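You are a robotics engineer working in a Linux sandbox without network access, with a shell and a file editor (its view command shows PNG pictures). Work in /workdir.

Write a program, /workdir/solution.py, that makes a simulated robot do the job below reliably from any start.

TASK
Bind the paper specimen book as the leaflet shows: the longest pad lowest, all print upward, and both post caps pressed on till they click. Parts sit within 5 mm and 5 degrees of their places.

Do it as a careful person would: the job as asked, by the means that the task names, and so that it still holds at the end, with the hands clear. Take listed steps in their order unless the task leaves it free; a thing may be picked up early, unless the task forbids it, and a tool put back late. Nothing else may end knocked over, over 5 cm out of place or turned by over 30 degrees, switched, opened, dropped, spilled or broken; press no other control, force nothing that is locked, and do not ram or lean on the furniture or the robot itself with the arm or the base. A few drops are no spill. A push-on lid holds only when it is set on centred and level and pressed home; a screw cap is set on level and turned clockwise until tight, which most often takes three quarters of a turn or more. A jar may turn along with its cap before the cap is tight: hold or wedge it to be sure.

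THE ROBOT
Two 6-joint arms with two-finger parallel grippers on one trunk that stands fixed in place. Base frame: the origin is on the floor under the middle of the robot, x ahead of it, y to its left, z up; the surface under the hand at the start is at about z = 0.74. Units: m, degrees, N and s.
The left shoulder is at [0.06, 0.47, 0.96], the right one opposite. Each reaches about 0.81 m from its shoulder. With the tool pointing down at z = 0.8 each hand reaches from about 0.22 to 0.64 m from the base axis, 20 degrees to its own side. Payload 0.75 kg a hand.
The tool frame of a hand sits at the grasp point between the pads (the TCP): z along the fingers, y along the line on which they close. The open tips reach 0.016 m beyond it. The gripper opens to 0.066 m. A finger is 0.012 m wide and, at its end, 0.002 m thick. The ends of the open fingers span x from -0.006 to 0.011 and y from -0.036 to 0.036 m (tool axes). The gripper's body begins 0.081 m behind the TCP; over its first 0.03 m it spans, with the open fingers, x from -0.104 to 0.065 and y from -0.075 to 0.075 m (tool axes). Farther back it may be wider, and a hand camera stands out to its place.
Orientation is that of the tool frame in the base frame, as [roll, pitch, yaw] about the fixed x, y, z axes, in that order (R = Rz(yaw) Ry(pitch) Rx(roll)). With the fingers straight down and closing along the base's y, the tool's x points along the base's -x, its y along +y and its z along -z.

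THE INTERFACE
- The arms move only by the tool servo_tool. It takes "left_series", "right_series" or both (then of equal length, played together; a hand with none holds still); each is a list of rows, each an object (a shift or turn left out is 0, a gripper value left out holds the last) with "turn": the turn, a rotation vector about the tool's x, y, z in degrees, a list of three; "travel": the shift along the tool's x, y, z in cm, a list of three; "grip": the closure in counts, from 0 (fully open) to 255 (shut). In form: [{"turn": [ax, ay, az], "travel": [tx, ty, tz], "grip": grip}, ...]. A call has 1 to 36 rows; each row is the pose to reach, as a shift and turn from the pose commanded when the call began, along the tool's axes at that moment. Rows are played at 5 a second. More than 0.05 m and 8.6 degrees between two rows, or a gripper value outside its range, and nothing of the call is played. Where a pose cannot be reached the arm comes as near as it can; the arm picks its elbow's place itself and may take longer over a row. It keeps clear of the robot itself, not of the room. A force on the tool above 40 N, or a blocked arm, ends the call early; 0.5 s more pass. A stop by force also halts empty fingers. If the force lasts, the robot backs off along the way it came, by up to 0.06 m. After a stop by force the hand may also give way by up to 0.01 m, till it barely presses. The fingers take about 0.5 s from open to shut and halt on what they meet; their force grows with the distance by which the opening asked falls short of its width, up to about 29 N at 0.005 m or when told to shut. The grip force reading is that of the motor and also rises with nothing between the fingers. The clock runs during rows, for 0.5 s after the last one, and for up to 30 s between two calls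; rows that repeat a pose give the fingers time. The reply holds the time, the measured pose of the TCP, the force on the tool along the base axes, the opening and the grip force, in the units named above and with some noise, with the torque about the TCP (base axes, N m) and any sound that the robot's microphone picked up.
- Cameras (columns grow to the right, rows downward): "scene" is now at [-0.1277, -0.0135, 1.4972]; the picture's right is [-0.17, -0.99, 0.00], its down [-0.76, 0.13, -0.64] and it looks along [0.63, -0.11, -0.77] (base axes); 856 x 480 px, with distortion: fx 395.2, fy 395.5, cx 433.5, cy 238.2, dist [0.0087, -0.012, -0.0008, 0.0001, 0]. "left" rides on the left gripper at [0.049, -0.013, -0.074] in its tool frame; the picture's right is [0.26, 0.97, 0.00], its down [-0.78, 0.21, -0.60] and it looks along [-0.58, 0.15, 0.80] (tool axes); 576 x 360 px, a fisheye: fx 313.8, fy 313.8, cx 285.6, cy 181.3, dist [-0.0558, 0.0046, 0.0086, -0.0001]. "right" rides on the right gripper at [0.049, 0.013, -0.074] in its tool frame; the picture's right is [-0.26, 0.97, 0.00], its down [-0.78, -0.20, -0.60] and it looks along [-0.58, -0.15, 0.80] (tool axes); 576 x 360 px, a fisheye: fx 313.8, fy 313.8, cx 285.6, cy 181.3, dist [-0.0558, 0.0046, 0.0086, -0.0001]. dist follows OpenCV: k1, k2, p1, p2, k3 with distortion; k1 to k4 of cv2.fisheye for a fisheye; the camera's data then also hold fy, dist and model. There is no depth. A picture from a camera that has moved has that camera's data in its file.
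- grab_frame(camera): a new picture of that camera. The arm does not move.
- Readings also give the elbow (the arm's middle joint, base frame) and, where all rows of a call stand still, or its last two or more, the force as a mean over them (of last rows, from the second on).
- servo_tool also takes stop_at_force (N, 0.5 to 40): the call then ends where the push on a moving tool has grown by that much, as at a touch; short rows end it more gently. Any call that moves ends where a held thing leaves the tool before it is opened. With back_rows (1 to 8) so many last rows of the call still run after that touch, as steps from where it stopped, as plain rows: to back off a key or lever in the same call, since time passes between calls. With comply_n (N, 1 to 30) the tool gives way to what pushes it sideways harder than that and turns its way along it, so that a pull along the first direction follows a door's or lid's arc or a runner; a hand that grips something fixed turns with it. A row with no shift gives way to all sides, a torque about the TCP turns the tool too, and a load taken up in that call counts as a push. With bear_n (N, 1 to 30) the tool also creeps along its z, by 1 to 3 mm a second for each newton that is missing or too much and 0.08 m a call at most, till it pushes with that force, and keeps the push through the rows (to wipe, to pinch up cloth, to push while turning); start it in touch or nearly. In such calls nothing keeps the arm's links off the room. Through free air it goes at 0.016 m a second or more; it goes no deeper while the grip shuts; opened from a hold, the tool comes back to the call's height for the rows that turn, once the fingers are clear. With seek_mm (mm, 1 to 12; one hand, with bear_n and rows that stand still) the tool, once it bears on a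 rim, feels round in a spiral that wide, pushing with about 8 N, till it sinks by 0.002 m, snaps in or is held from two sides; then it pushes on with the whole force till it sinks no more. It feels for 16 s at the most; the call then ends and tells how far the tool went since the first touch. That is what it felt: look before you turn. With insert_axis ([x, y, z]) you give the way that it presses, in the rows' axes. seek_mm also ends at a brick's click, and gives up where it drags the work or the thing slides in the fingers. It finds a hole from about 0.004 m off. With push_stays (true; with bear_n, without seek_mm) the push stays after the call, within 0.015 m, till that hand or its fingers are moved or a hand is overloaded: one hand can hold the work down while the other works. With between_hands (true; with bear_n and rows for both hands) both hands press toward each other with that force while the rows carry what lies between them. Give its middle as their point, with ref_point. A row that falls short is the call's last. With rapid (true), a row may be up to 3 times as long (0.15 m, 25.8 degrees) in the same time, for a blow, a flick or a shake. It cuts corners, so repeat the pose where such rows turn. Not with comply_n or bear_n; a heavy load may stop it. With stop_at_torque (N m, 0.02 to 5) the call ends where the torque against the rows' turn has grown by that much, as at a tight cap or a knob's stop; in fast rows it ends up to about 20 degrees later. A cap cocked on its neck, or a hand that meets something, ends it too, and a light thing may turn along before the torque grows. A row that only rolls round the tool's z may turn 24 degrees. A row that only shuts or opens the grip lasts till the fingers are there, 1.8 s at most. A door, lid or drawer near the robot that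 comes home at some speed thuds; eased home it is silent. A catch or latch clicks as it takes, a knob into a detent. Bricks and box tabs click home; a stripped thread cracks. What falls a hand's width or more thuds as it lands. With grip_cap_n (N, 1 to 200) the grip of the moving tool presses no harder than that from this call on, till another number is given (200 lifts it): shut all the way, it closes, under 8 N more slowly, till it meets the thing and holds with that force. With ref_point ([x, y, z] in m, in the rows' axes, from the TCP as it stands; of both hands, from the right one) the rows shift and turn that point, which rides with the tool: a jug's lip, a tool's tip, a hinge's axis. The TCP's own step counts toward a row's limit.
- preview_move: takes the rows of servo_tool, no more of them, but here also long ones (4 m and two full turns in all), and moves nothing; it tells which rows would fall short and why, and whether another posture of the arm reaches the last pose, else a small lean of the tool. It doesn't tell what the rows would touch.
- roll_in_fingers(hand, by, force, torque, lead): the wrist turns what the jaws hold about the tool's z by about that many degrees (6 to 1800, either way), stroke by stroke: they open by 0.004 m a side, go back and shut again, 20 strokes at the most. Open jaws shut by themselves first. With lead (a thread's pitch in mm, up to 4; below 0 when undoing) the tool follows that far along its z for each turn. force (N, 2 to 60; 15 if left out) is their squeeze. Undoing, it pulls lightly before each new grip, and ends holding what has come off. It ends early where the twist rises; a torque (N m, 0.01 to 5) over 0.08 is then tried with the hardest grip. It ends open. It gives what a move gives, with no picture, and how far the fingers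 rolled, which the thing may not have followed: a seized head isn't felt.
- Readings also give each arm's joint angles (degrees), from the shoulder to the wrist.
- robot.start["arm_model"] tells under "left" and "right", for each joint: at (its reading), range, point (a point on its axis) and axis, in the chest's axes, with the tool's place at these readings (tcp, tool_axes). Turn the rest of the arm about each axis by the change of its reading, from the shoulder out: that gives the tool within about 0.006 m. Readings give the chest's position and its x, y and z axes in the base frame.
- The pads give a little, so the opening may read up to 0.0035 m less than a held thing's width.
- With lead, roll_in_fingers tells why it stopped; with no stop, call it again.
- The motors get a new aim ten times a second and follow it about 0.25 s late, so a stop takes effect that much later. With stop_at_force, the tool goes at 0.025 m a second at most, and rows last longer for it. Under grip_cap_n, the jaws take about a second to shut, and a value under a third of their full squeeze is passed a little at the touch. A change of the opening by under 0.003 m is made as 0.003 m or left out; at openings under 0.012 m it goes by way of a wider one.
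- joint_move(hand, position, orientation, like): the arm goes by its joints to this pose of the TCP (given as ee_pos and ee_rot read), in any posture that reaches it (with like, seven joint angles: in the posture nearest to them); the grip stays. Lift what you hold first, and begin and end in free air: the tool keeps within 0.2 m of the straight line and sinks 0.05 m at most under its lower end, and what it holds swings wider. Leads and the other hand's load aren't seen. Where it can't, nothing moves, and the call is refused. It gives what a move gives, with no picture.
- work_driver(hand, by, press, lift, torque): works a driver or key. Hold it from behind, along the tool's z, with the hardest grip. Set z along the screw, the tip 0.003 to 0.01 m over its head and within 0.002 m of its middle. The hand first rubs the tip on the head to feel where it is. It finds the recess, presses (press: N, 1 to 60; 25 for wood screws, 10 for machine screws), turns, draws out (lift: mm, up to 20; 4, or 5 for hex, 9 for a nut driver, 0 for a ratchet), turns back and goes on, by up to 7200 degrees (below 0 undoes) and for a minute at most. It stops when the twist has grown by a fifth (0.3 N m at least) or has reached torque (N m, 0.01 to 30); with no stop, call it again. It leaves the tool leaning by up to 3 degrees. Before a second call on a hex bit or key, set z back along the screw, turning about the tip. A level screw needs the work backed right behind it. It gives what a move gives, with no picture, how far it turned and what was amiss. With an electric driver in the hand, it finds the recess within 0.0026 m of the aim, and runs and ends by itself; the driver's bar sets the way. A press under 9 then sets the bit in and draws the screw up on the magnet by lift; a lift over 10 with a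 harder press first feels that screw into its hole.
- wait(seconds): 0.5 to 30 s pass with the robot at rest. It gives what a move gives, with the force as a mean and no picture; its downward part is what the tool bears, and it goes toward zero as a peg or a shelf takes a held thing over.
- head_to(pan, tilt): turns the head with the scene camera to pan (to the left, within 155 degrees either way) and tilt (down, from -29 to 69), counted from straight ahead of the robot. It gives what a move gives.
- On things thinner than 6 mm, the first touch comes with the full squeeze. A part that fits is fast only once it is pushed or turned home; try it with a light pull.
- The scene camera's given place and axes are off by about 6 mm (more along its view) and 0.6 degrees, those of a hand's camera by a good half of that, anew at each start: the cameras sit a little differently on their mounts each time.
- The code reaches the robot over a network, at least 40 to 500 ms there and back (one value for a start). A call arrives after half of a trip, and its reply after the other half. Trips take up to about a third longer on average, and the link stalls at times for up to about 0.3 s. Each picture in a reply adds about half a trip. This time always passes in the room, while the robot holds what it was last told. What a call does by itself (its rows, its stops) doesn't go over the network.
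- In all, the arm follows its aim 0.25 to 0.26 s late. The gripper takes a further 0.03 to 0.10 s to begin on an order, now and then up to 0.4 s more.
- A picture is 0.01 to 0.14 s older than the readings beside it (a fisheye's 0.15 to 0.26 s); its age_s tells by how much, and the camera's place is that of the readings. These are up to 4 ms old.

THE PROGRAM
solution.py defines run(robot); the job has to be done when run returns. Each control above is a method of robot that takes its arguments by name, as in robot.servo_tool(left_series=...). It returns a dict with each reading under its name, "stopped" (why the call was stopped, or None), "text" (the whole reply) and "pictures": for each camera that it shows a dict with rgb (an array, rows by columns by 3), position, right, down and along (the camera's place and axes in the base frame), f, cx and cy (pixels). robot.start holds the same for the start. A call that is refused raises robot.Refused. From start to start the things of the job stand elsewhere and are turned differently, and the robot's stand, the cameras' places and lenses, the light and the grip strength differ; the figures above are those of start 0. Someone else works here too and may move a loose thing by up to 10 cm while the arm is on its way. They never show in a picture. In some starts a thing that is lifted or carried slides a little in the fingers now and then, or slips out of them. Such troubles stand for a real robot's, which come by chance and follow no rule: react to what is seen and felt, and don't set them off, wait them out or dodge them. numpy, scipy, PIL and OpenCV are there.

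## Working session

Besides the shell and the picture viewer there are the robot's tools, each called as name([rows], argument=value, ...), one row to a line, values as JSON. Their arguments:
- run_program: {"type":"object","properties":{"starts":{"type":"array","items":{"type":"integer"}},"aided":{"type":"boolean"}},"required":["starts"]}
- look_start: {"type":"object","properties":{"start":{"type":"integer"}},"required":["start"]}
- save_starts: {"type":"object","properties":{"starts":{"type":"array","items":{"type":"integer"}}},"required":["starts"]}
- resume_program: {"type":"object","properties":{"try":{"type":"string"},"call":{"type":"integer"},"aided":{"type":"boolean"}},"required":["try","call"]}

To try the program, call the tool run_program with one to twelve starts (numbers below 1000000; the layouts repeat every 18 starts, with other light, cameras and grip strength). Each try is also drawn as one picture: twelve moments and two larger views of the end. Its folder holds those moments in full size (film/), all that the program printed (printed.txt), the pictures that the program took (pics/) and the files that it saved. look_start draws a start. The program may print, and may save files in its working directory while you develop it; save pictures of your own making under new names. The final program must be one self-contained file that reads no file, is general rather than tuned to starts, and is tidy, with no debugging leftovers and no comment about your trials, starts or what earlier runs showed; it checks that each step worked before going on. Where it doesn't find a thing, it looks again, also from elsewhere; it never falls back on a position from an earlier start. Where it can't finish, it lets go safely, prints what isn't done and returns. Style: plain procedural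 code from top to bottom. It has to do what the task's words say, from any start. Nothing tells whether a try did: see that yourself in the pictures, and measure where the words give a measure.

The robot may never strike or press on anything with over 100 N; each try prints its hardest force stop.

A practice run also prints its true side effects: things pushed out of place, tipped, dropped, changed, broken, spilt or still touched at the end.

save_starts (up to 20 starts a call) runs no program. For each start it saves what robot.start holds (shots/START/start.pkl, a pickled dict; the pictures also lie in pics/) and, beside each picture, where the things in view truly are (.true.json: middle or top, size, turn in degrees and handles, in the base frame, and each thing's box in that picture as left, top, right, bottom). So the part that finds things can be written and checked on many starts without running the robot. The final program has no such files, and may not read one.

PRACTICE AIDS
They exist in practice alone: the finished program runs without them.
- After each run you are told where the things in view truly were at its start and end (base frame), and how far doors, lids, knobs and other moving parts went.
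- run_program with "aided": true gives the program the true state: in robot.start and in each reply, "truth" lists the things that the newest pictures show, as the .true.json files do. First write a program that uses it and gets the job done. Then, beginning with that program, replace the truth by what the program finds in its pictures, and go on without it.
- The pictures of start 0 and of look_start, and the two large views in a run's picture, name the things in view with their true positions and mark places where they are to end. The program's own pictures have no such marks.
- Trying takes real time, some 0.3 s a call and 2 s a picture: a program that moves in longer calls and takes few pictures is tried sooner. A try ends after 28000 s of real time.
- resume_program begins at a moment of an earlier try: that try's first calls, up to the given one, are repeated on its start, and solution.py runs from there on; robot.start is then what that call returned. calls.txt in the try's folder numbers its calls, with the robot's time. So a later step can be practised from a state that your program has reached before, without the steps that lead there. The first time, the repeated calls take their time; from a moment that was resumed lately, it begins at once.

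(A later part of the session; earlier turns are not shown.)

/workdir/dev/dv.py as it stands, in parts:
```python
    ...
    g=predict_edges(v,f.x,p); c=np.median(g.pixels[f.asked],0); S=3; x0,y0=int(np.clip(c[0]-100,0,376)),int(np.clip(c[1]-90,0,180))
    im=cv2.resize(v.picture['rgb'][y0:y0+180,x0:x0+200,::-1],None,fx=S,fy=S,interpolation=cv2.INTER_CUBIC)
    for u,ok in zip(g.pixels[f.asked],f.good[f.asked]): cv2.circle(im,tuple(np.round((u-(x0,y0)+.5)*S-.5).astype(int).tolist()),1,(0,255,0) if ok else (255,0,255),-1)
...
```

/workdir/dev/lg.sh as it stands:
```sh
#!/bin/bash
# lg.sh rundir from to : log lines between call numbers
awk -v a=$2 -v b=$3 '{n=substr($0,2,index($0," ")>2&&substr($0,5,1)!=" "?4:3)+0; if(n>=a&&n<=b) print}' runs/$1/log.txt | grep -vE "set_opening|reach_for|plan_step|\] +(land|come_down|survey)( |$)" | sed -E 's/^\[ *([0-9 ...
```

run_program(starts=[2,4,5,7,8,10,11,12,14,15,16,17], aided=true)

```text
start 2: the program ran to its end; ended at 1432 s after 573 calls; force stops 0; side effects: none; picture: runs/017_start2/film.png
truly, at the start (base frame, m): back board middle [0.611, -0.099, 0.775], turned 121.0 degrees; green paper pad middle [0.434, -0.287, 0.744], turned 82.0 degrees; pink paper pad middle [0.542, 0.178, 0.744], turned -91.0 degrees; blue paper pad middle [0.662, -0.368, 0.744], turned 86.0 degrees; yellow paper pad middle [0.671, 0.187, 0.744], turned -144.0 degrees; orange paper pad middle [0.451, 0.201, 0.744], turned -84.0 degrees; white paper pad middle [0.544, -0.343, 0.744], turned -66.0 degrees; front cover middle [0.443, -0.063, 0.753], turned -94.0 degrees; spine bar middle [0.417, 0.052, 0.744], turned 119.0 degrees; post cap middle [0.483, -0.148, 0.746], turned -121.0 degrees; post cap middle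 [0.384, -0.148, 0.746], turned -66.0 degrees
truly, at the end (base frame, m): back board middle [0.533, 0.382, 0.775], turned 103.0 degrees; green paper pad middle [0.533, 0.379, 0.748], turned 104.0 degrees; pink paper pad middle [0.536, 0.37, 0.756], turned 104.0 degrees; blue paper pad middle [0.538, 0.361, 0.764], turned 104.0 degrees; yellow paper pad middle [0.54, 0.352, 0.772], turned 104.0 degrees; orange paper pad middle [0.542, 0.343, 0.78], turned 103.0 degrees; white paper pad middle [0.545, 0.334, 0.788], turned 103.0 degrees; front cover middle [0.547, 0.324, 0.793], turned 103.0 degrees; spine bar middle [0.554, 0.294, 0.799], turned 103.0 degrees; post cap middle [0.538, 0.29, 0.81], turned -115.0 degrees; post cap middle [0.571, 0.298, 0.81], turned -151.0 degrees
Setback: the yellow pad is not where it was
The book is bound.

start 4: the program ran to its end; ended at 957 s after 424 calls; force stops 1, the hardest at 43 N; side effects: none; picture: runs/017_start4/film.png
truly, at the start (base frame, m): back board middle [0.47, -0.252, 0.775], turned 19.0 degrees; green paper pad middle [0.314, -0.567, 0.744], turned 13.0 degrees; pink paper pad middle [0.411, 0.032, 0.744], turned -98.0 degrees; blue paper pad middle [0.581, -0.489, 0.744], turned -176.0 degrees; yellow paper pad middle [0.539, 0.127, 0.744], turned -102.0 degrees; orange paper pad middle [0.288, 0.029, 0.744], turned 46.0 degrees; white paper pad middle [0.292, -0.43, 0.744], turned -45.0 degrees; front cover middle [0.306, -0.178, 0.753], turned -86.0 degrees; spine bar middle [0.42, -0.378, 0.744], turned 30.0 degrees; post cap middle [0.286, -0.261, 0.746], turned 77.0 degrees; post cap middle [0.465, -0.091, 0.746], turned -10.0 degrees
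truly, at the end (base frame, m): back board middle [0.48, -0.263, 0.775], turned 23.0 degrees; green paper pad middle [0.479, -0.265, 0.748], turned 22.0 degrees; pink paper pad middle [0.47, -0.269, 0.756], turned 22.0 degrees; blue paper pad middle [0.461, -0.272, 0.764], turned 22.0 degrees; yellow paper pad middle [0.453, -0.276, 0.772], turned 22.0 degrees; orange paper pad middle [0.444, -0.28, 0.78], turned 22.0 degrees; white paper pad middle [0.435, -0.283, 0.788], turned 22.0 degrees; front cover middle [0.426, -0.287, 0.793], turned 22.0 degrees; spine bar middle [0.398, -0.298, 0.799], turned 23.0 degrees; post cap middle [0.404, -0.314, 0.81], turned 53.0 degrees; post cap middle [0.391, -0.282, 0.81], turned -160.0 degrees; yellow tier card middle [0.328, 0.805, 0.781], turned -90.0 degrees; orange tier card middle [0.376, 0.805, 0.793], turned -90.0 degrees; red tier card middle [0.424, 0.805, 0.804], turned -90.0 degrees; header card middle [0.472, 0.805, 0.818], turned -90.0 degrees; grooved card holder middle [0.4, 0.805, 0.753], turned -90.0 degrees
Setback: the right arm was stopped: stopped in row 5 (right hand): the force on the tool passed its limit at 43 N (the readings are from after the stop); the commanded pose is now the measured one
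The book is bound.

start 5: the program ran to its end; ended at 858 s after 390 calls; force stops 0; side effects: none; picture: runs/017_start5/film.png
truly, at the start (base frame, m): back board middle [0.535, -0.193, 0.775], turned 102.0 degrees; green paper pad middle [0.338, -0.432, 0.744], turned -116.0 degrees; pink paper pad middle [0.399, 0.039, 0.744], turned -93.0 degrees; blue paper pad middle [0.551, -0.537, 0.744], turned -71.0 degrees; yellow paper pad middle [0.524, 0.064, 0.744], turned 157.0 degrees; orange paper pad middle [0.272, 0.001, 0.744], turned -35.0 degrees; white paper pad middle [0.431, -0.181, 0.744], turned -92.0 degrees; front cover middle [0.256, -0.206, 0.753], turned -97.0 degrees; spine bar middle [0.341, -0.274, 0.744], turned 104.0 degrees; post cap middle [0.318, -0.227, 0.746], turned -111.0 degrees; post cap middle [0.328, -0.164, 0.746], turned -18.0 degrees; specimen book leaflet middle [0.714, -0.157, 0.873], turned -90.0 degrees
truly, at the end (base frame, m): back board middle [0.495, -0.363, 0.775], turned 133.0 degrees; green paper pad middle [0.496, -0.365, 0.748], turned 133.0 degrees; pink paper pad middle [0.503, -0.372, 0.756], turned 133.0 degrees; blue paper pad middle [0.509, -0.379, 0.764], turned 133.0 degrees; yellow paper pad middle [0.515, -0.386, 0.772], turned 134.0 degrees; orange paper pad middle [0.521, -0.393, 0.78], turned 134.0 degrees; white paper pad middle [0.375, -0.1, 0.744], turned -82.0 degrees; front cover middle [0.256, -0.206, 0.753], turned -97.0 degrees; spine bar middle [0.341, -0.274, 0.744], turned 104.0 degrees; post cap middle [0.318, -0.227, 0.746], turned -111.0 degrees; post cap middle [0.328, -0.164, 0.746], turned -18.0 degrees; orange tier card middle [0.376, 0.805, 0.793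], turned -90.0 degrees; yellow tier card middle [0.328, 0.805, 0.781], turned -90.0 degrees; red tier card middle [0.424, 0.805, 0.804], turned -90.0 degrees; header card middle [0.472, 0.805, 0.818], turned -90.0 degrees; grooved card holder middle [0.4, 0.805, 0.753], turned -90.0 degrees
Setback: the yellow pad is not where it was
Setback: the orange pad lies the other way round
Setback: the right arm was stopped: stopped in row 6 (right hand): the held thing left the tool; the commanded pose is now the measured one
Setback: the orange pad does not lie flat
Setback: the orange pad does not lie flat
Setback: the orange pad does not lie flat
Setback: the orange pad does not lie flat
Setback: the white pad is not where it was
Setback: the white pad is not where it was
Not in place: orange pad, white pad, front cover, spine bar, first cap, second cap

start 7: the program ran to its end; ended at 856 s after 383 calls; force stops 0; side effects: none; picture: runs/017_start7/film.png
truly, at the start (base frame, m): back board middle [0.488, 0.106, 0.775], turned -86.0 degrees; green paper pad middle [0.336, -0.174, 0.744], turned -89.0 degrees; pink paper pad middle [0.485, 0.328, 0.744], turned 82.0 degrees; blue paper pad middle [0.43, -0.256, 0.744], turned -90.0 degrees; yellow paper pad middle [0.597, 0.258, 0.744], turned -83.0 degrees; orange paper pad middle [0.335, 0.361, 0.744], turned -50.0 degrees; white paper pad middle [0.46, -0.075, 0.744], turned -23.0 degrees; front cover middle [0.326, 0.143, 0.753], turned -113.0 degrees; spine bar middle [0.331, -0.011, 0.744], turned -110.0 degrees; post cap middle [0.575, 0.125, 0.746], turned 91.0 degrees; post cap middle [0.425, 0.132, 0.746], turned -29.0 degrees
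truly, at the end (base frame, m): back board middle [0.496, 0.106, 0.775], turned -89.0 degrees; green paper pad middle [0.495, 0.108, 0.748], turned -89.0 degrees; pink paper pad middle [0.495, 0.117, 0.756], turned -89.0 degrees; blue paper pad middle [0.495, 0.127, 0.764], turned -89.0 degrees; yellow paper pad middle [0.495, 0.136, 0.772], turned -89.0 degrees; orange paper pad middle [0.495, 0.146, 0.78], turned -89.0 degrees; white paper pad middle [0.495, 0.155, 0.788], turned -89.0 degrees; front cover middle [0.495, 0.165, 0.793], turned -89.0 degrees; spine bar middle [0.494, 0.196, 0.799], turned 91.0 degrees; post cap middle [0.511, 0.197, 0.81], turned -61.0 degrees; post cap middle [0.477, 0.196, 0.81], turned -122.0 degrees
The book is bound.

start 8: the program ran to its end; ended at 467 s after 212 calls; force stops 0; side effects: none; picture: runs/017_start8/film.png
truly, at the start (base frame, m): back board middle [0.465, -0.196, 0.775], turned 94.0 degrees; green paper pad middle [0.279, -0.462, 0.744], turned 95.0 degrees; pink paper pad middle [0.325, 0.004, 0.744], turned -170.0 degrees; blue paper pad middle [0.537, -0.464, 0.744], turned 71.0 degrees; yellow paper pad middle [0.525, 0.118, 0.744], turned 165.0 degrees; orange paper pad middle [0.339, 0.162, 0.744], turned 77.0 degrees; white paper pad middle [0.415, -0.456, 0.744], turned -94.0 degrees; front cover middle [0.337, -0.243, 0.753], turned -93.0 degrees; spine bar middle [0.25, -0.211, 0.744], turned -77.0 degrees; post cap middle [0.293, -0.147, 0.746], turned 103.0 degrees; post cap middle [0.449, -0.333, 0.746], turned -159.0 degrees
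truly, at the end (base frame, m): back board middle [0.461, -0.198, 0.775], turned 93.0 degrees; green paper pad middle [0.461, -0.2, 0.748], turned 94.0 degrees; pink paper pad middle [0.462, -0.209, 0.756], turned 94.0 degrees; blue paper pad middle [0.462, -0.219, 0.764], turned 94.0 degrees; yellow paper pad middle [0.525, 0.118, 0.744], turned 165.0 degrees; orange paper pad middle [0.339, 0.162, 0.744], turned 77.0 degrees; white paper pad middle [0.415, -0.456, 0.744], turned -94.0 degrees; front cover middle [0.337, -0.243, 0.753], turned -93.0 degrees; spine bar middle [0.25, -0.211, 0.744], turned -77.0 degrees; post cap middle [0.293, -0.147, 0.746], turned 103.0 degrees; post cap middle [0.449, -0.333, 0.746], turned -159.0 degrees; orange tier card middle [0.376, 0.805, 0.793], turned -90.0 degrees; yellow tier card middle [0.328, 0.805, 0.781], turned -90.0 degrees; red tier card middle [0.424, 0.805, 0.804], turned -90.0 degrees; header card middle [0.472, 0.805, 0.818], turned -90.0 degrees; grooved card holder middle [0.4, 0.805, 0.753], turned -90.0 degrees
Setback: the yellow pad is not where it was
Setback: the yellow pad is not where it was
Setback: the yellow pad is not where it was
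Setback: the yellow pad is not where it was
Setback: the yellow pad is not where it was
Setback: the yellow pad is not where it was
Setback: the yellow pad is not where it was
Setback: the yellow pad is not where it was
Setback: the yellow pad is not where it was
Not in place: yellow pad, orange pad, white pad, front cover, spine bar, first cap, second cap

start 10: the program ran to its end; ended at 812 s after 404 calls; force stops 0; side effects: none; picture: runs/017_start10/film.png
truly, at the start (base frame, m): back board middle [0.444, 0.148, 0.775], turned -94.0 degrees; green paper pad middle [0.33, -0.041, 0.744], turned -92.0 degrees; pink paper pad middle [0.484, 0.368, 0.744], turned -87.0 degrees; blue paper pad middle [0.549, -0.095, 0.744], turned -107.0 degrees; yellow paper pad middle [0.599, 0.32, 0.744], turned -88.0 degrees; orange paper pad middle [0.403, 0.402, 0.744], turned -85.0 degrees; white paper pad middle [0.432, -0.071, 0.744], turned -101.0 degrees; front cover middle [0.355, 0.156, 0.753], turned -96.0 degrees; spine bar middle [0.33, 0.267, 0.744], turned 170.0 degrees; post cap middle [0.57, 0.104, 0.746], turned -73.0 degrees; post cap middle [0.528, 0.069, 0.746], turned -67.0 degrees
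truly, at the end (base frame, m): back board middle [0.449, 0.148, 0.775], turned -96.0 degrees; green paper pad middle [0.45, 0.149, 0.748], turned -96.0 degrees; pink paper pad middle [0.451, 0.159, 0.756], turned -96.0 degrees; blue paper pad middle [0.452, 0.169, 0.764], turned -96.0 degrees; yellow paper pad middle [0.453, 0.178, 0.772], turned -96.0 degrees; orange paper pad middle [0.454, 0.187, 0.78], turned -95.0 degrees; white paper pad middle [0.456, 0.197, 0.788], turned -95.0 degrees; front cover middle [0.456, 0.206, 0.793], turned -95.0 degrees; spine bar middle [0.458, 0.237, 0.799], turned 84.0 degrees; post cap middle [0.476, 0.235, 0.81], turned 125.0 degrees; post cap middle [0.442, 0.239, 0.81], turned 12.0 degrees
The book is bound.

start 11: the program ran to its end; ended at 843 s after 433 calls; force stops 0; side effects: none; picture: runs/017_start11/film.png
truly, at the start (base frame, m): back board middle [0.481, 0.158, 0.775], turned -97.0 degrees; green paper pad middle [0.305, -0.169, 0.744], turned 95.0 degrees; pink paper pad middle [0.443, 0.387, 0.744], turned -103.0 degrees; blue paper pad middle [0.523, -0.081, 0.744], turned -91.0 degrees; yellow paper pad middle [0.591, 0.41, 0.744], turned -119.0 degrees; orange paper pad middle [0.342, 0.403, 0.744], turned -92.0 degrees; white paper pad middle [0.511, -0.243, 0.744], turned 76.0 degrees; front cover middle [0.387, 0.23, 0.753], turned -82.0 degrees; spine bar middle [0.342, 0.098, 0.744], turned 123.0 degrees; post cap middle [0.326, 0.241, 0.746], turned -2.0 degrees; post cap middle [0.409, 0.089, 0.746], turned 57.0 degrees; specimen book leaflet middle [0.731, 0.106, 0.873], turned -89.0 degrees
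truly, at the end (base frame, m): back board middle [0.481, 0.156, 0.775], turned -96.0 degrees; green paper pad middle [0.481, 0.158, 0.748], turned -96.0 degrees; pink paper pad middle [0.481, 0.168, 0.756], turned -97.0 degrees; blue paper pad middle [0.482, 0.177, 0.764], turned -97.0 degrees; yellow paper pad middle [0.484, 0.187, 0.772], turned -97.0 degrees; orange paper pad middle [0.485, 0.196, 0.78], turned -97.0 degrees; white paper pad middle [0.486, 0.206, 0.788], turned -96.0 degrees; front cover middle [0.487, 0.215, 0.793], turned -98.0 degrees; spine bar middle [0.491, 0.246, 0.799], turned 82.0 degrees; post cap middle [0.474, 0.248, 0.81], turned -51.0 degrees; post cap middle [0.508, 0.244, 0.81], turned 117.0 degrees
Setback: the pink pad is not where it was
The book is bound.

start 12: the program ran to its end; ended at 845 s after 373 calls; force stops 0; side effects: none; picture: runs/017_start12/film.png
truly, at the start (base frame, m): back board middle [0.553, 0.202, 0.775], turned -83.0 degrees; green paper pad middle [0.391, -0.018, 0.744], turned -86.0 degrees; pink paper pad middle [0.433, 0.447, 0.744], turned -90.0 degrees; blue paper pad middle [0.605, -0.064, 0.744], turned -116.0 degrees; yellow paper pad middle [0.537, 0.463, 0.744], turned -68.0 degrees; orange paper pad middle [0.322, 0.518, 0.744], turned -81.0 degrees; white paper pad middle [0.48, 0.021, 0.744], turned -102.0 degrees; front cover middle [0.341, 0.367, 0.753], turned -88.0 degrees; spine bar middle [0.385, 0.287, 0.744], turned -74.0 degrees; post cap middle [0.359, 0.157, 0.746], turned 119.0 degrees; post cap middle [0.32, -0.138, 0.746], turned -158.0 degrees; cover rest middle [0.341, 0.367, 0.746], turned -88.0 degrees; specimen book leaflet middle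 [0.777, 0.312, 0.873], turned -94.0 degrees
truly, at the end (base frame, m): back board middle [0.563, 0.2, 0.775], turned -86.0 degrees; green paper pad middle [0.564, 0.202, 0.748], turned -86.0 degrees; pink paper pad middle [0.563, 0.211, 0.756], turned -86.0 degrees; blue paper pad middle [0.562, 0.221, 0.764], turned -86.0 degrees; yellow paper pad middle [0.562, 0.23, 0.772], turned -86.0 degrees; orange paper pad middle [0.561, 0.24, 0.78], turned -86.0 degrees; white paper pad middle [0.56, 0.249, 0.788], turned -86.0 degrees; front cover middle [0.559, 0.259, 0.793], turned -86.0 degrees; spine bar middle [0.557, 0.289, 0.799], turned -86.0 degrees; post cap middle [0.574, 0.291, 0.81], turned 68.0 degrees; post cap middle [0.54, 0.289, 0.81], turned 139.0 degrees; cover rest middle [0.341, 0.367, 0.746], turned -88.0 degrees
Setback: the right arm was stopped: stopped in row 6 (right hand): the held thing left the tool; the commanded pose is now the measured one
The book is bound.

start 14: the program ran to its end; ended at 812 s after 393 calls; force stops 0; side effects: none; picture: runs/017_start14/film.png
truly, at the start (base frame, m): back board middle [0.463, 0.232, 0.775], turned -9.0 degrees; green paper pad middle [0.389, -0.227, 0.744], turned 37.0 degrees; pink paper pad middle [0.394, 0.401, 0.744], turned -94.0 degrees; blue paper pad middle [0.335, 0.011, 0.744], turned -166.0 degrees; yellow paper pad middle [0.512, 0.418, 0.744], turned 103.0 degrees; orange paper pad middle [0.271, 0.48, 0.744], turned -27.0 degrees; white paper pad middle [0.504, 0.094, 0.744], turned -71.0 degrees; front cover middle [0.303, 0.294, 0.753], turned -82.0 degrees; spine bar middle [0.331, 0.12, 0.744], turned 55.0 degrees; post cap middle [0.407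, 0.091, 0.746], turned 50.0 degrees; post cap middle [0.449, -0.095, 0.746], turned -173.0 degrees
truly, at the end (base frame, m): back board middle [0.47, 0.226, 0.775], turned -10.0 degrees; green paper pad middle [0.468, 0.226, 0.748], turned -10.0 degrees; pink paper pad middle [0.458, 0.227, 0.756], turned -11.0 degrees; blue paper pad middle [0.449, 0.229, 0.764], turned -11.0 degrees; yellow paper pad middle [0.44, 0.231, 0.772], turned -10.0 degrees; orange paper pad middle [0.431, 0.233, 0.78], turned -10.0 degrees; white paper pad middle [0.421, 0.235, 0.788], turned -10.0 degrees; front cover middle [0.412, 0.236, 0.793], turned -11.0 degrees; spine bar middle [0.381, 0.242, 0.799], turned 169.0 degrees; post cap middle [0.384, 0.259, 0.81], turned -23.0 degrees; post cap middle [0.378, 0.225, 0.81], turned 124.0 degrees; cover rest middle [0.303, 0.294, 0.746], turned -82.0 degrees
The book is bound.

start 15: the program ran to its end; ended at 856 s after 424 calls; force stops 0; side effects: none; picture: runs/017_start15/film.png
truly, at the start (base frame, m): back board middle [0.439, 0.162, 0.775], turned -87.0 degrees; green paper pad middle [0.32, -0.195, 0.744], turned 113.0 degrees; pink paper pad middle [0.282, 0.132, 0.744], turned -90.0 degrees; blue paper pad middle [0.548, -0.019, 0.744], turned 107.0 degrees; yellow paper pad middle [0.514, 0.408, 0.744], turned -147.0 degrees; orange paper pad middle [0.38, 0.411, 0.744], turned -83.0 degrees; white paper pad middle [0.446, -0.069, 0.744], turned -98.0 degrees; front cover middle [0.36, 0.23, 0.753], turned -90.0 degrees; spine bar middle [0.579, 0.162, 0.744], turned -132.0 degrees; post cap middle [0.299, 0.325, 0.746], turned -46.0 degrees; post cap middle [0.38, -0.055, 0.746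], turned -102.0 degrees
truly, at the end (base frame, m): back board middle [0.442, 0.159, 0.775], turned -86.0 degrees; green paper pad middle [0.443, 0.161, 0.748], turned -86.0 degrees; pink paper pad middle [0.442, 0.171, 0.756], turned -86.0 degrees; blue paper pad middle [0.443, 0.18, 0.764], turned -85.0 degrees; yellow paper pad middle [0.442, 0.19, 0.772], turned -85.0 degrees; orange paper pad middle [0.441, 0.199, 0.78], turned -85.0 degrees; white paper pad middle [0.439, 0.209, 0.788], turned -86.0 degrees; front cover middle [0.439, 0.218, 0.793], turned -86.0 degrees; spine bar middle [0.436, 0.249, 0.799], turned -86.0 degrees; post cap middle [0.42, 0.248, 0.81], turned -87.0 degrees; post cap middle [0.454, 0.25, 0.81], turned 100.0 degrees; cover rest middle [0.36, 0.23, 0.746], turned -90.0 degrees
The book is bound.

start 16: the program ran to its end; ended at 1001 s after 451 calls; force stops 0; side effects: none; picture: runs/017_start16/film.png
truly, at the start (base frame, m): back board middle [0.577, -0.001, 0.775], turned -163.0 degrees; green paper pad middle [0.393, -0.184, 0.744], turned 84.0 degrees; pink paper pad middle [0.488, 0.174, 0.744], turned -94.0 degrees; blue paper pad middle [0.61, -0.349, 0.744], turned -10.0 degrees; yellow paper pad middle [0.637, 0.178, 0.744], turned -95.0 degrees; orange paper pad middle [0.396, 0.334, 0.744], turned 18.0 degrees; white paper pad middle [0.591, -0.224, 0.744], turned -68.0 degrees; front cover middle [0.403, 0.077, 0.753], turned -99.0 degrees; spine bar middle [0.357, -0.026, 0.744], turned -74.0 degrees; post cap middle [0.489, -0.119, 0.746], turned 139.0 degrees; post cap middle [0.446, -0.005, 0.746], turned 86.0 degrees
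truly, at the end (base frame, m): back board middle [0.487, -0.301, 0.775], turned -95.0 degrees; green paper pad middle [0.487, -0.299, 0.748], turned -96.0 degrees; pink paper pad middle [0.488, -0.289, 0.756], turned -96.0 degrees; blue paper pad middle [0.488, -0.28, 0.764], turned -96.0 degrees; yellow paper pad middle [0.49, -0.271, 0.772], turned -96.0 degrees; orange paper pad middle [0.491, -0.261, 0.78], turned -96.0 degrees; white paper pad middle [0.492, -0.252, 0.788], turned -96.0 degrees; front cover middle [0.493, -0.242, 0.793], turned -96.0 degrees; spine bar middle [0.496, -0.211, 0.799], turned -96.0 degrees; post cap middle [0.513, -0.213, 0.81], turned 129.0 degrees; post cap middle [0.479, -0.21, 0.81], turned 120.0 degrees
The book is bound.

start 17: the program ran to its end; ended at 1112 s after 572 calls; force stops 0; side effects: none; picture: runs/017_start17/film.png
truly, at the start (base frame, m): back board middle [0.599, 0.091, 0.775], turned 153.0 degrees; green paper pad middle [0.354, -0.176, 0.744], turned -91.0 degrees; pink paper pad middle [0.496, 0.299, 0.744], turned -100.0 degrees; blue paper pad middle [0.66, -0.308, 0.744], turned -173.0 degrees; yellow paper pad middle [0.616, 0.261, 0.744], turned -59.0 degrees; orange paper pad middle [0.371, 0.344, 0.744], turned -171.0 degrees; white paper pad middle [0.543, -0.158, 0.744], turned -63.0 degrees; front cover middle [0.406, 0.123, 0.753], turned -84.0 degrees; spine bar middle [0.423, -0.002, 0.744], turned -69.0 degrees; post cap middle [0.608, -0.05, 0.746], turned -32.0 degrees; post cap middle [0.444, -0.224, 0.746], turned -83.0 degrees
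truly, at the end (base frame, m): back board middle [0.501, 0.525, 0.775], turned 128.0 degrees; green paper pad middle [0.503, 0.523, 0.748], turned 128.0 degrees; pink paper pad middle [0.509, 0.516, 0.756], turned 128.0 degrees; blue paper pad middle [0.514, 0.508, 0.764], turned 129.0 degrees; yellow paper pad middle [0.52, 0.5, 0.772], turned 129.0 degrees; orange paper pad middle [0.526, 0.493, 0.78], turned 129.0 degrees; white paper pad middle [0.532, 0.486, 0.788], turned 129.0 degrees; front cover middle [0.538, 0.478, 0.793], turned 129.0 degrees; spine bar middle [0.557, 0.454, 0.799], turned 129.0 degrees; post cap middle [0.57, 0.464, 0.81], turned 64.0 degrees; post cap middle [0.544, 0.444, 0.81], turned -147.0 degrees
Setback: the green pad is not where it was
The book is bound.
```

```bash
cd /workdir; grep -n "SETBACK" runs/017_*/log.txt | sed -E 's/runs\/017_//; s/log.txt:[0-9]+://' | cut -c1-110; dev/lg.sh 017_start8 128 160 190 | grep -vE "^[0-9]* (opening|recover)" | head -24
```

```text
start11/[ 72  162.5]      SETBACK the pink pad is not where it was
start12/[ 88  204.7]    SETBACK the right arm was stopped: stopped in row 6 (right hand): the held thing left 
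start17/[ 47  106.3]      SETBACK the green pad is not where it was
start2/[241  631.0]      SETBACK the yellow pad is not where it was
start4/[406  917.6]    SETBACK the right arm was stopped: stopped in row 5 (right hand): the force on the tool
start5/[126  278.9]      SETBACK the yellow pad is not where it was
start5/[204  454.5]        SETBACK the orange pad lies the other way round
start5/[239  536.8]    SETBACK the right arm was stopped: stopped in row 6 (right hand): the held thing left t
start5/[268  602.9]    SETBACK the orange pad does not lie flat
start5/[286  640.1]    SETBACK the orange pad does not lie flat
start5/[303  674.7]    SETBACK the orange pad does not lie flat
start5/[320  709.4]    SETBACK the orange pad does not lie flat
start5/[366  796.2]    SETBACK the white pad is not where it was
start5/[386  845.1]      SETBACK the white pad is not where it was
start8/[113  236.8]      SETBACK the yellow pad is not where it was
start8/[125  264.1]      SETBACK the yellow pad is not where it was
start8/[137  291.4]      SETBACK the yellow pad is not where it was
start8/[149  318.9]      SETBACK the yellow pad is not where it was
start8/[161  346.4]      SETBACK the yellow pad is not where it was
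start8/[173  374.1]      SETBACK the yellow pad is not where it was
start8/[183  399.1]      SETBACK the yellow pad is not where it was
start8/[195  426.4]      SETBACK the yellow pad is not where it was
start8/[207  453.6]      SETBACK the yellow pad is not where it was
131 found back[-6.8 1.2 -0. ] yaw1 yello[-5.7 0.8 0. ] yaw-1 orang[-6.7 0.8 -0.1] yaw-0 white[-6.2 -0.5 -0. ] yaw1 front[-7. 1.4 0.3] yaw-0 spine[-7.1 0.5 -0. ] yaw1 first[-9.3 -0.2 0. ] yaw
131 PLAN yellow pad left ('carry', 0.06, 0, -18) (0.381,-0.049,0.7400,163)
131 take left yellow pad ('carry', 0.06, 0, -18)
135 look finge:9/./././. *yello:9/./8/./. orang:9/9/9/./. blue:././9/./. green:9/./9/./. err[-6.2 1.5 0.1] yaw-0 ttilt0
137 match_anew () yellow pad
137 look finge:9/./././. *yello:-- *yello:-- *yello:-- *yello:-- *yello:-- *yello:-- *yello:-- err[-6.2 1.5 0.1] yaw-0 ttilt0
137 SETBACK the yellow pad is not where it was
143 found back[-5.8 0.9 -0. ] yaw1 yello[-6.6 1.1 0. ] yaw0 orang[-7. 0.2 -0.1] yaw-0 white[-6. -0.7 -0. ] yaw1 front[-6.8 1.2 0.3] yaw-0 spine[-7. 0.3 -0. ] yaw1 first[-9.2 -0.4 0. ] yaw-10
143 PLAN yellow pad left ('carry', 0.06, 0, -18) (0.380,-0.068,0.7400,151)
143 take left yellow pad ('carry', 0.06, 0, -18)
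147 look finge:9/./././. *yello:9/./5/./. orang:9/9/9/./. green:9/./9/./. err[-6.1 1.5 0.1] yaw-0 ttilt0
149 match_anew () yellow pad
149 look finge:9/./././. *yello:-- *yello:-- *yello:-- *yello:-- *yello:-- *yello:-- *yello:-- err[-6.1 1.5 0.1] yaw-0 ttilt0
149 SETBACK the yellow pad is not where it was
155 found back[-5.5 0.7 -0. ] yaw1 yello[-6.3 1.5 0. ] yaw-0 orang[-6.8 0. -0.1] yaw-0 white[-5.9 -0.8 -0. ] yaw1 front[-6.7 1.1 0.3] yaw-0 spine[-6.9 0.2 -0. ] yaw1 first[-9. -0.5 0. ] yaw-
155 PLAN yellow pad left ('carry', 0.06, 0, -18) (0.390,-0.051,0.7400,155)
155 take left yellow pad ('carry', 0.06, 0, -18)
159 look finge:9/./././. *yello:9/./5/./. orang:9/9/9/./. blue:././9/./. green:9/./9/./. err[-5.7 1.7 0.1] yaw-0 ttilt0
```

```bash
cd /workdir && sed -i 's/S=3; x0,y0=.*/S=float(os.environ.get("S",3)); W_,H_=int(600\/S),int(540\/S); x0,y0=int(np.clip(c[0]-W_\/2,0,576-W_)),int(np.clip(c[1]-H_\/2,0,360-H_))/; s/y0:y0+180,x0:x0+200/y0:y0+H_,x0:x0+W_/' dev/dv.py && S=1.5 python dev/dv.py 17:8/135/4 17:8/137/4 17:11/72/2 17:17/47/1 17:2/241/4 17:5/126/4; for a in "11 66 80" "17 40 56" "2 234 250" "5 118 135"; do set -- $a; dev/lg.sh 017_start$1 $2 $3 160 | grep -E "look|found|PLAN"| cut -c1-170; done
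```

```text
17:8/135/4 yellow pad [1.0, nan, 0.81, nan, nan, nan] asked [63, 0, 21, 0, 0, 0] maha 0.5 top [[224.0, 214.0, 146.0], [222.0, 213.0, 144.0]] table [135. 141. 136.]
17:8/137/4 yellow pad [1.0, nan, 0.19, nan, nan, nan] asked [55, 0, 21, 0, 0, 0] maha 0.4 top [[211.0, 201.0, 133.0], [211.0, 202.0, 134.0]] table [130. 136. 131.]
17:11/72/2 pink pad [0.01, 0.0, 0.0, 0.0, 0.0, nan] asked [88, 21, 21, 32, 21, 0] maha 1.4 top [[221.0, 191.0, 203.0], [210.0, 179.0, 191.0]] table [137. 145. 142.]
17:17/47/1 green pad [0.0, 0.0, nan, 0.0, nan, nan] asked [73, 21, 0, 21, 0, 0] maha 0.0 top [[171.0, 195.0, 158.0], [170.0, 194.0, 157.0]] table [159. 162. 151.]
17:2/241/4 yellow pad [1.0, nan, 0.14, nan, nan, nan] asked [64, 0, 21, 0, 0, 0] maha 0.2 top [[239.0, 226.0, 171.0], [240.0, 226.0, 168.0]] table [140. 143. 137.]
17:5/126/4 yellow pad [1.0, nan, 0.19, nan, nan, nan] asked [65, 0, 21, 0, 0, 0] maha 0.9 top [[235.0, 228.0, 169.0], [234.0, 228.0, 163.0]] table [128. 135. 137.]
67 found back[-3.4 3.6 -0.1] yaw0 pink[-4.6 2.9 0. ] yaw-0 blue[-2.9 1.8 -0.1] yaw-0 yello[-2.5 4.8 0. ] yaw0 orang[-5. 0.8 0. ] yaw0 white[-1.4 1.9 0. ] yaw-0 
67 PLAN pink pad left ('bind', 0.012, 0, 0) None
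70 look finge:9/./././. *pink:9/9/9/9/. green:9/9/././9 yello:9/9/./9/. front:9/9/././. orang:9/9/./9/. err[-2.2 3.7 -0.5] yaw-1 ttilt0
72 look finge:7/./././. *pink:-- *pink:-- *pink:-- *pink:-- *pink:-- *pink:-- *pink:-- err[-12.2 -78.3 -0.5] yaw-1 ttilt0
77 found back[-1.9 2.2 -0.1] yaw0 pink[-3.6 1.8 0. ] yaw-0 blue[-1.5 -0. -0.1] yaw-0 yello[-2.1 2.4 0. ] yaw0 orang[-2. 3.8 0.1] yaw-0 white[-0.4 -0.1 0. ] yaw-
77 PLAN pink pad left ('bind', 0.012, 0, 0) None
80 look finge:9/./././. *pink:9/9/9/9/. green:9/./././9 yello:9/9/9/./. front:8/./././. err[-2.3 3.3 -0.6] yaw-0 ttilt0
42 found back[ 3.5 -5.3 0. ] yaw-1 green[-0.9 -3.7 0.1] yaw-1 pink[ 2.3 -4.6 -0.1] yaw1 blue[ 1.7 -6.7 -0. ] yaw-1 yello[ 2.3 -4.8 -0. ] yaw-0 orang[ 0.7 -4.2 -
42 PLAN green pad right ('carry', 0.088, 180, 0) (0.350,0.028,0.7400,-89)
45 look finge:9/./././. *green:9/9/./9/. white:9/./9/./. spine:9/9/5/./. front:9/./././. err[-0.6 -3.6 0.1] yaw-1 ttilt0
47 look finge:9/./././. *green:-- *green:-- *green:-- *green:-- *green:-- *green:-- *green:-- err[ 8.4 87.4 0.1] yaw-1 ttilt0
52 found back[ 3.5 -5.3 0. ] yaw-1 green[ 0.4 -1. 0. ] yaw1 pink[ 2.4 -4.3 -0.1] yaw1 blue[ 1.1 -6.2 -0. ] yaw-1 yello[ 2.2 -4.6 -0. ] yaw-0 orang[ 0.8 -3.9 -0.
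52 PLAN green pad right ('carry', 0.088, 180, 0) (0.342,0.017,0.7400,-87)
55 look finge:9/./././. *green:9/9/./9/. spine:7/9/3/./. err[-2. -3. 0.] yaw-0 ttilt0
236 found back[-5. 2.8 0.3] yaw1 yello[-5.2 4.8 0. ] yaw-0 orang[-2. 1.9 -0.2] yaw1 white[ 1.9 -2.6 -0. ] yaw1 front[ 0.5 -0.2 0. ] yaw1 spine[-3.1 4.4 -0. ] ya
236 PLAN yellow pad left ('carry', 0.06, 0, -18) (0.412,0.424,0.7400,-89)
239 look finge:9/./././. *yello:9/./4/9/. blue:8/9/./9/9 err[-1.6 4.2 0.1] yaw1 ttilt0
241 look finge:6/./././. *yello:-- *yello:-- *yello:-- *yello:-- *yello:-- *yello:-- *yello:-- err[-1.6 4.2 0.1] yaw1 ttilt0
246 found back[-5.7 3.1 0.3] yaw1 yello[-0.8 1.7 0. ] yaw-0 orang[-2.2 2. -0.2] yaw1 white[ 1.9 -2.5 -0. ] yaw1 front[ 0.3 -0.1 0. ] yaw1 spine[-3.2 4.5 -0. ] y
246 PLAN yellow pad left ('carry', 0.088, 0, -18) (0.411,0.430,0.7400,-91)
249 look finge:9/./././. *yello:9/./6/./. blue:7/9/././9 spine:9/8/9/9/. err[-2.1 3.9 0.1] yaw1 ttilt0
120 look finge:9/./././. *blue:9/9/7/9/9 spine:9/9/9/./. white:9/./././. err[ 2.6 -1.6 1.7] yaw0 ttilt0
122 found back[ 3.3 -2. 0.3] yaw-0 yello[ 4. 2.4 -0.1] yaw-1 orang[ 1.6 -1. 0. ] yaw-0 white[1.8 0.2 0.1] yaw-1 front[-0.6 2. -2.3] yaw-1 spine[ 1.3 -1.2 -0.4] 
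122 PLAN yellow pad left ('carry', 0.06, 0, -18) (0.406,-0.072,0.7400,90)
126 look finge:9/./././. *yello:-- *yello:-- *yello:-- *yello:-- *yello:-- *yello:-- *yello:-- err[ 3.9 2.4 -0.1] yaw-1 ttilt0
132 found back[ 3.3 -2. 0.3] yaw-0 yello[ 4.2 -1.6 0. ] yaw0 orang[ 1.6 -1. 0. ] yaw-0 white[1.8 0.2 0.1] yaw-1 front[-0.6 2. -2.3] yaw-1 spine[ 1.3 -1.2 -0.4] 
132 PLAN yellow pad left ('carry', 0.06, 0, -18) (0.409,-0.053,0.7400,90)
```

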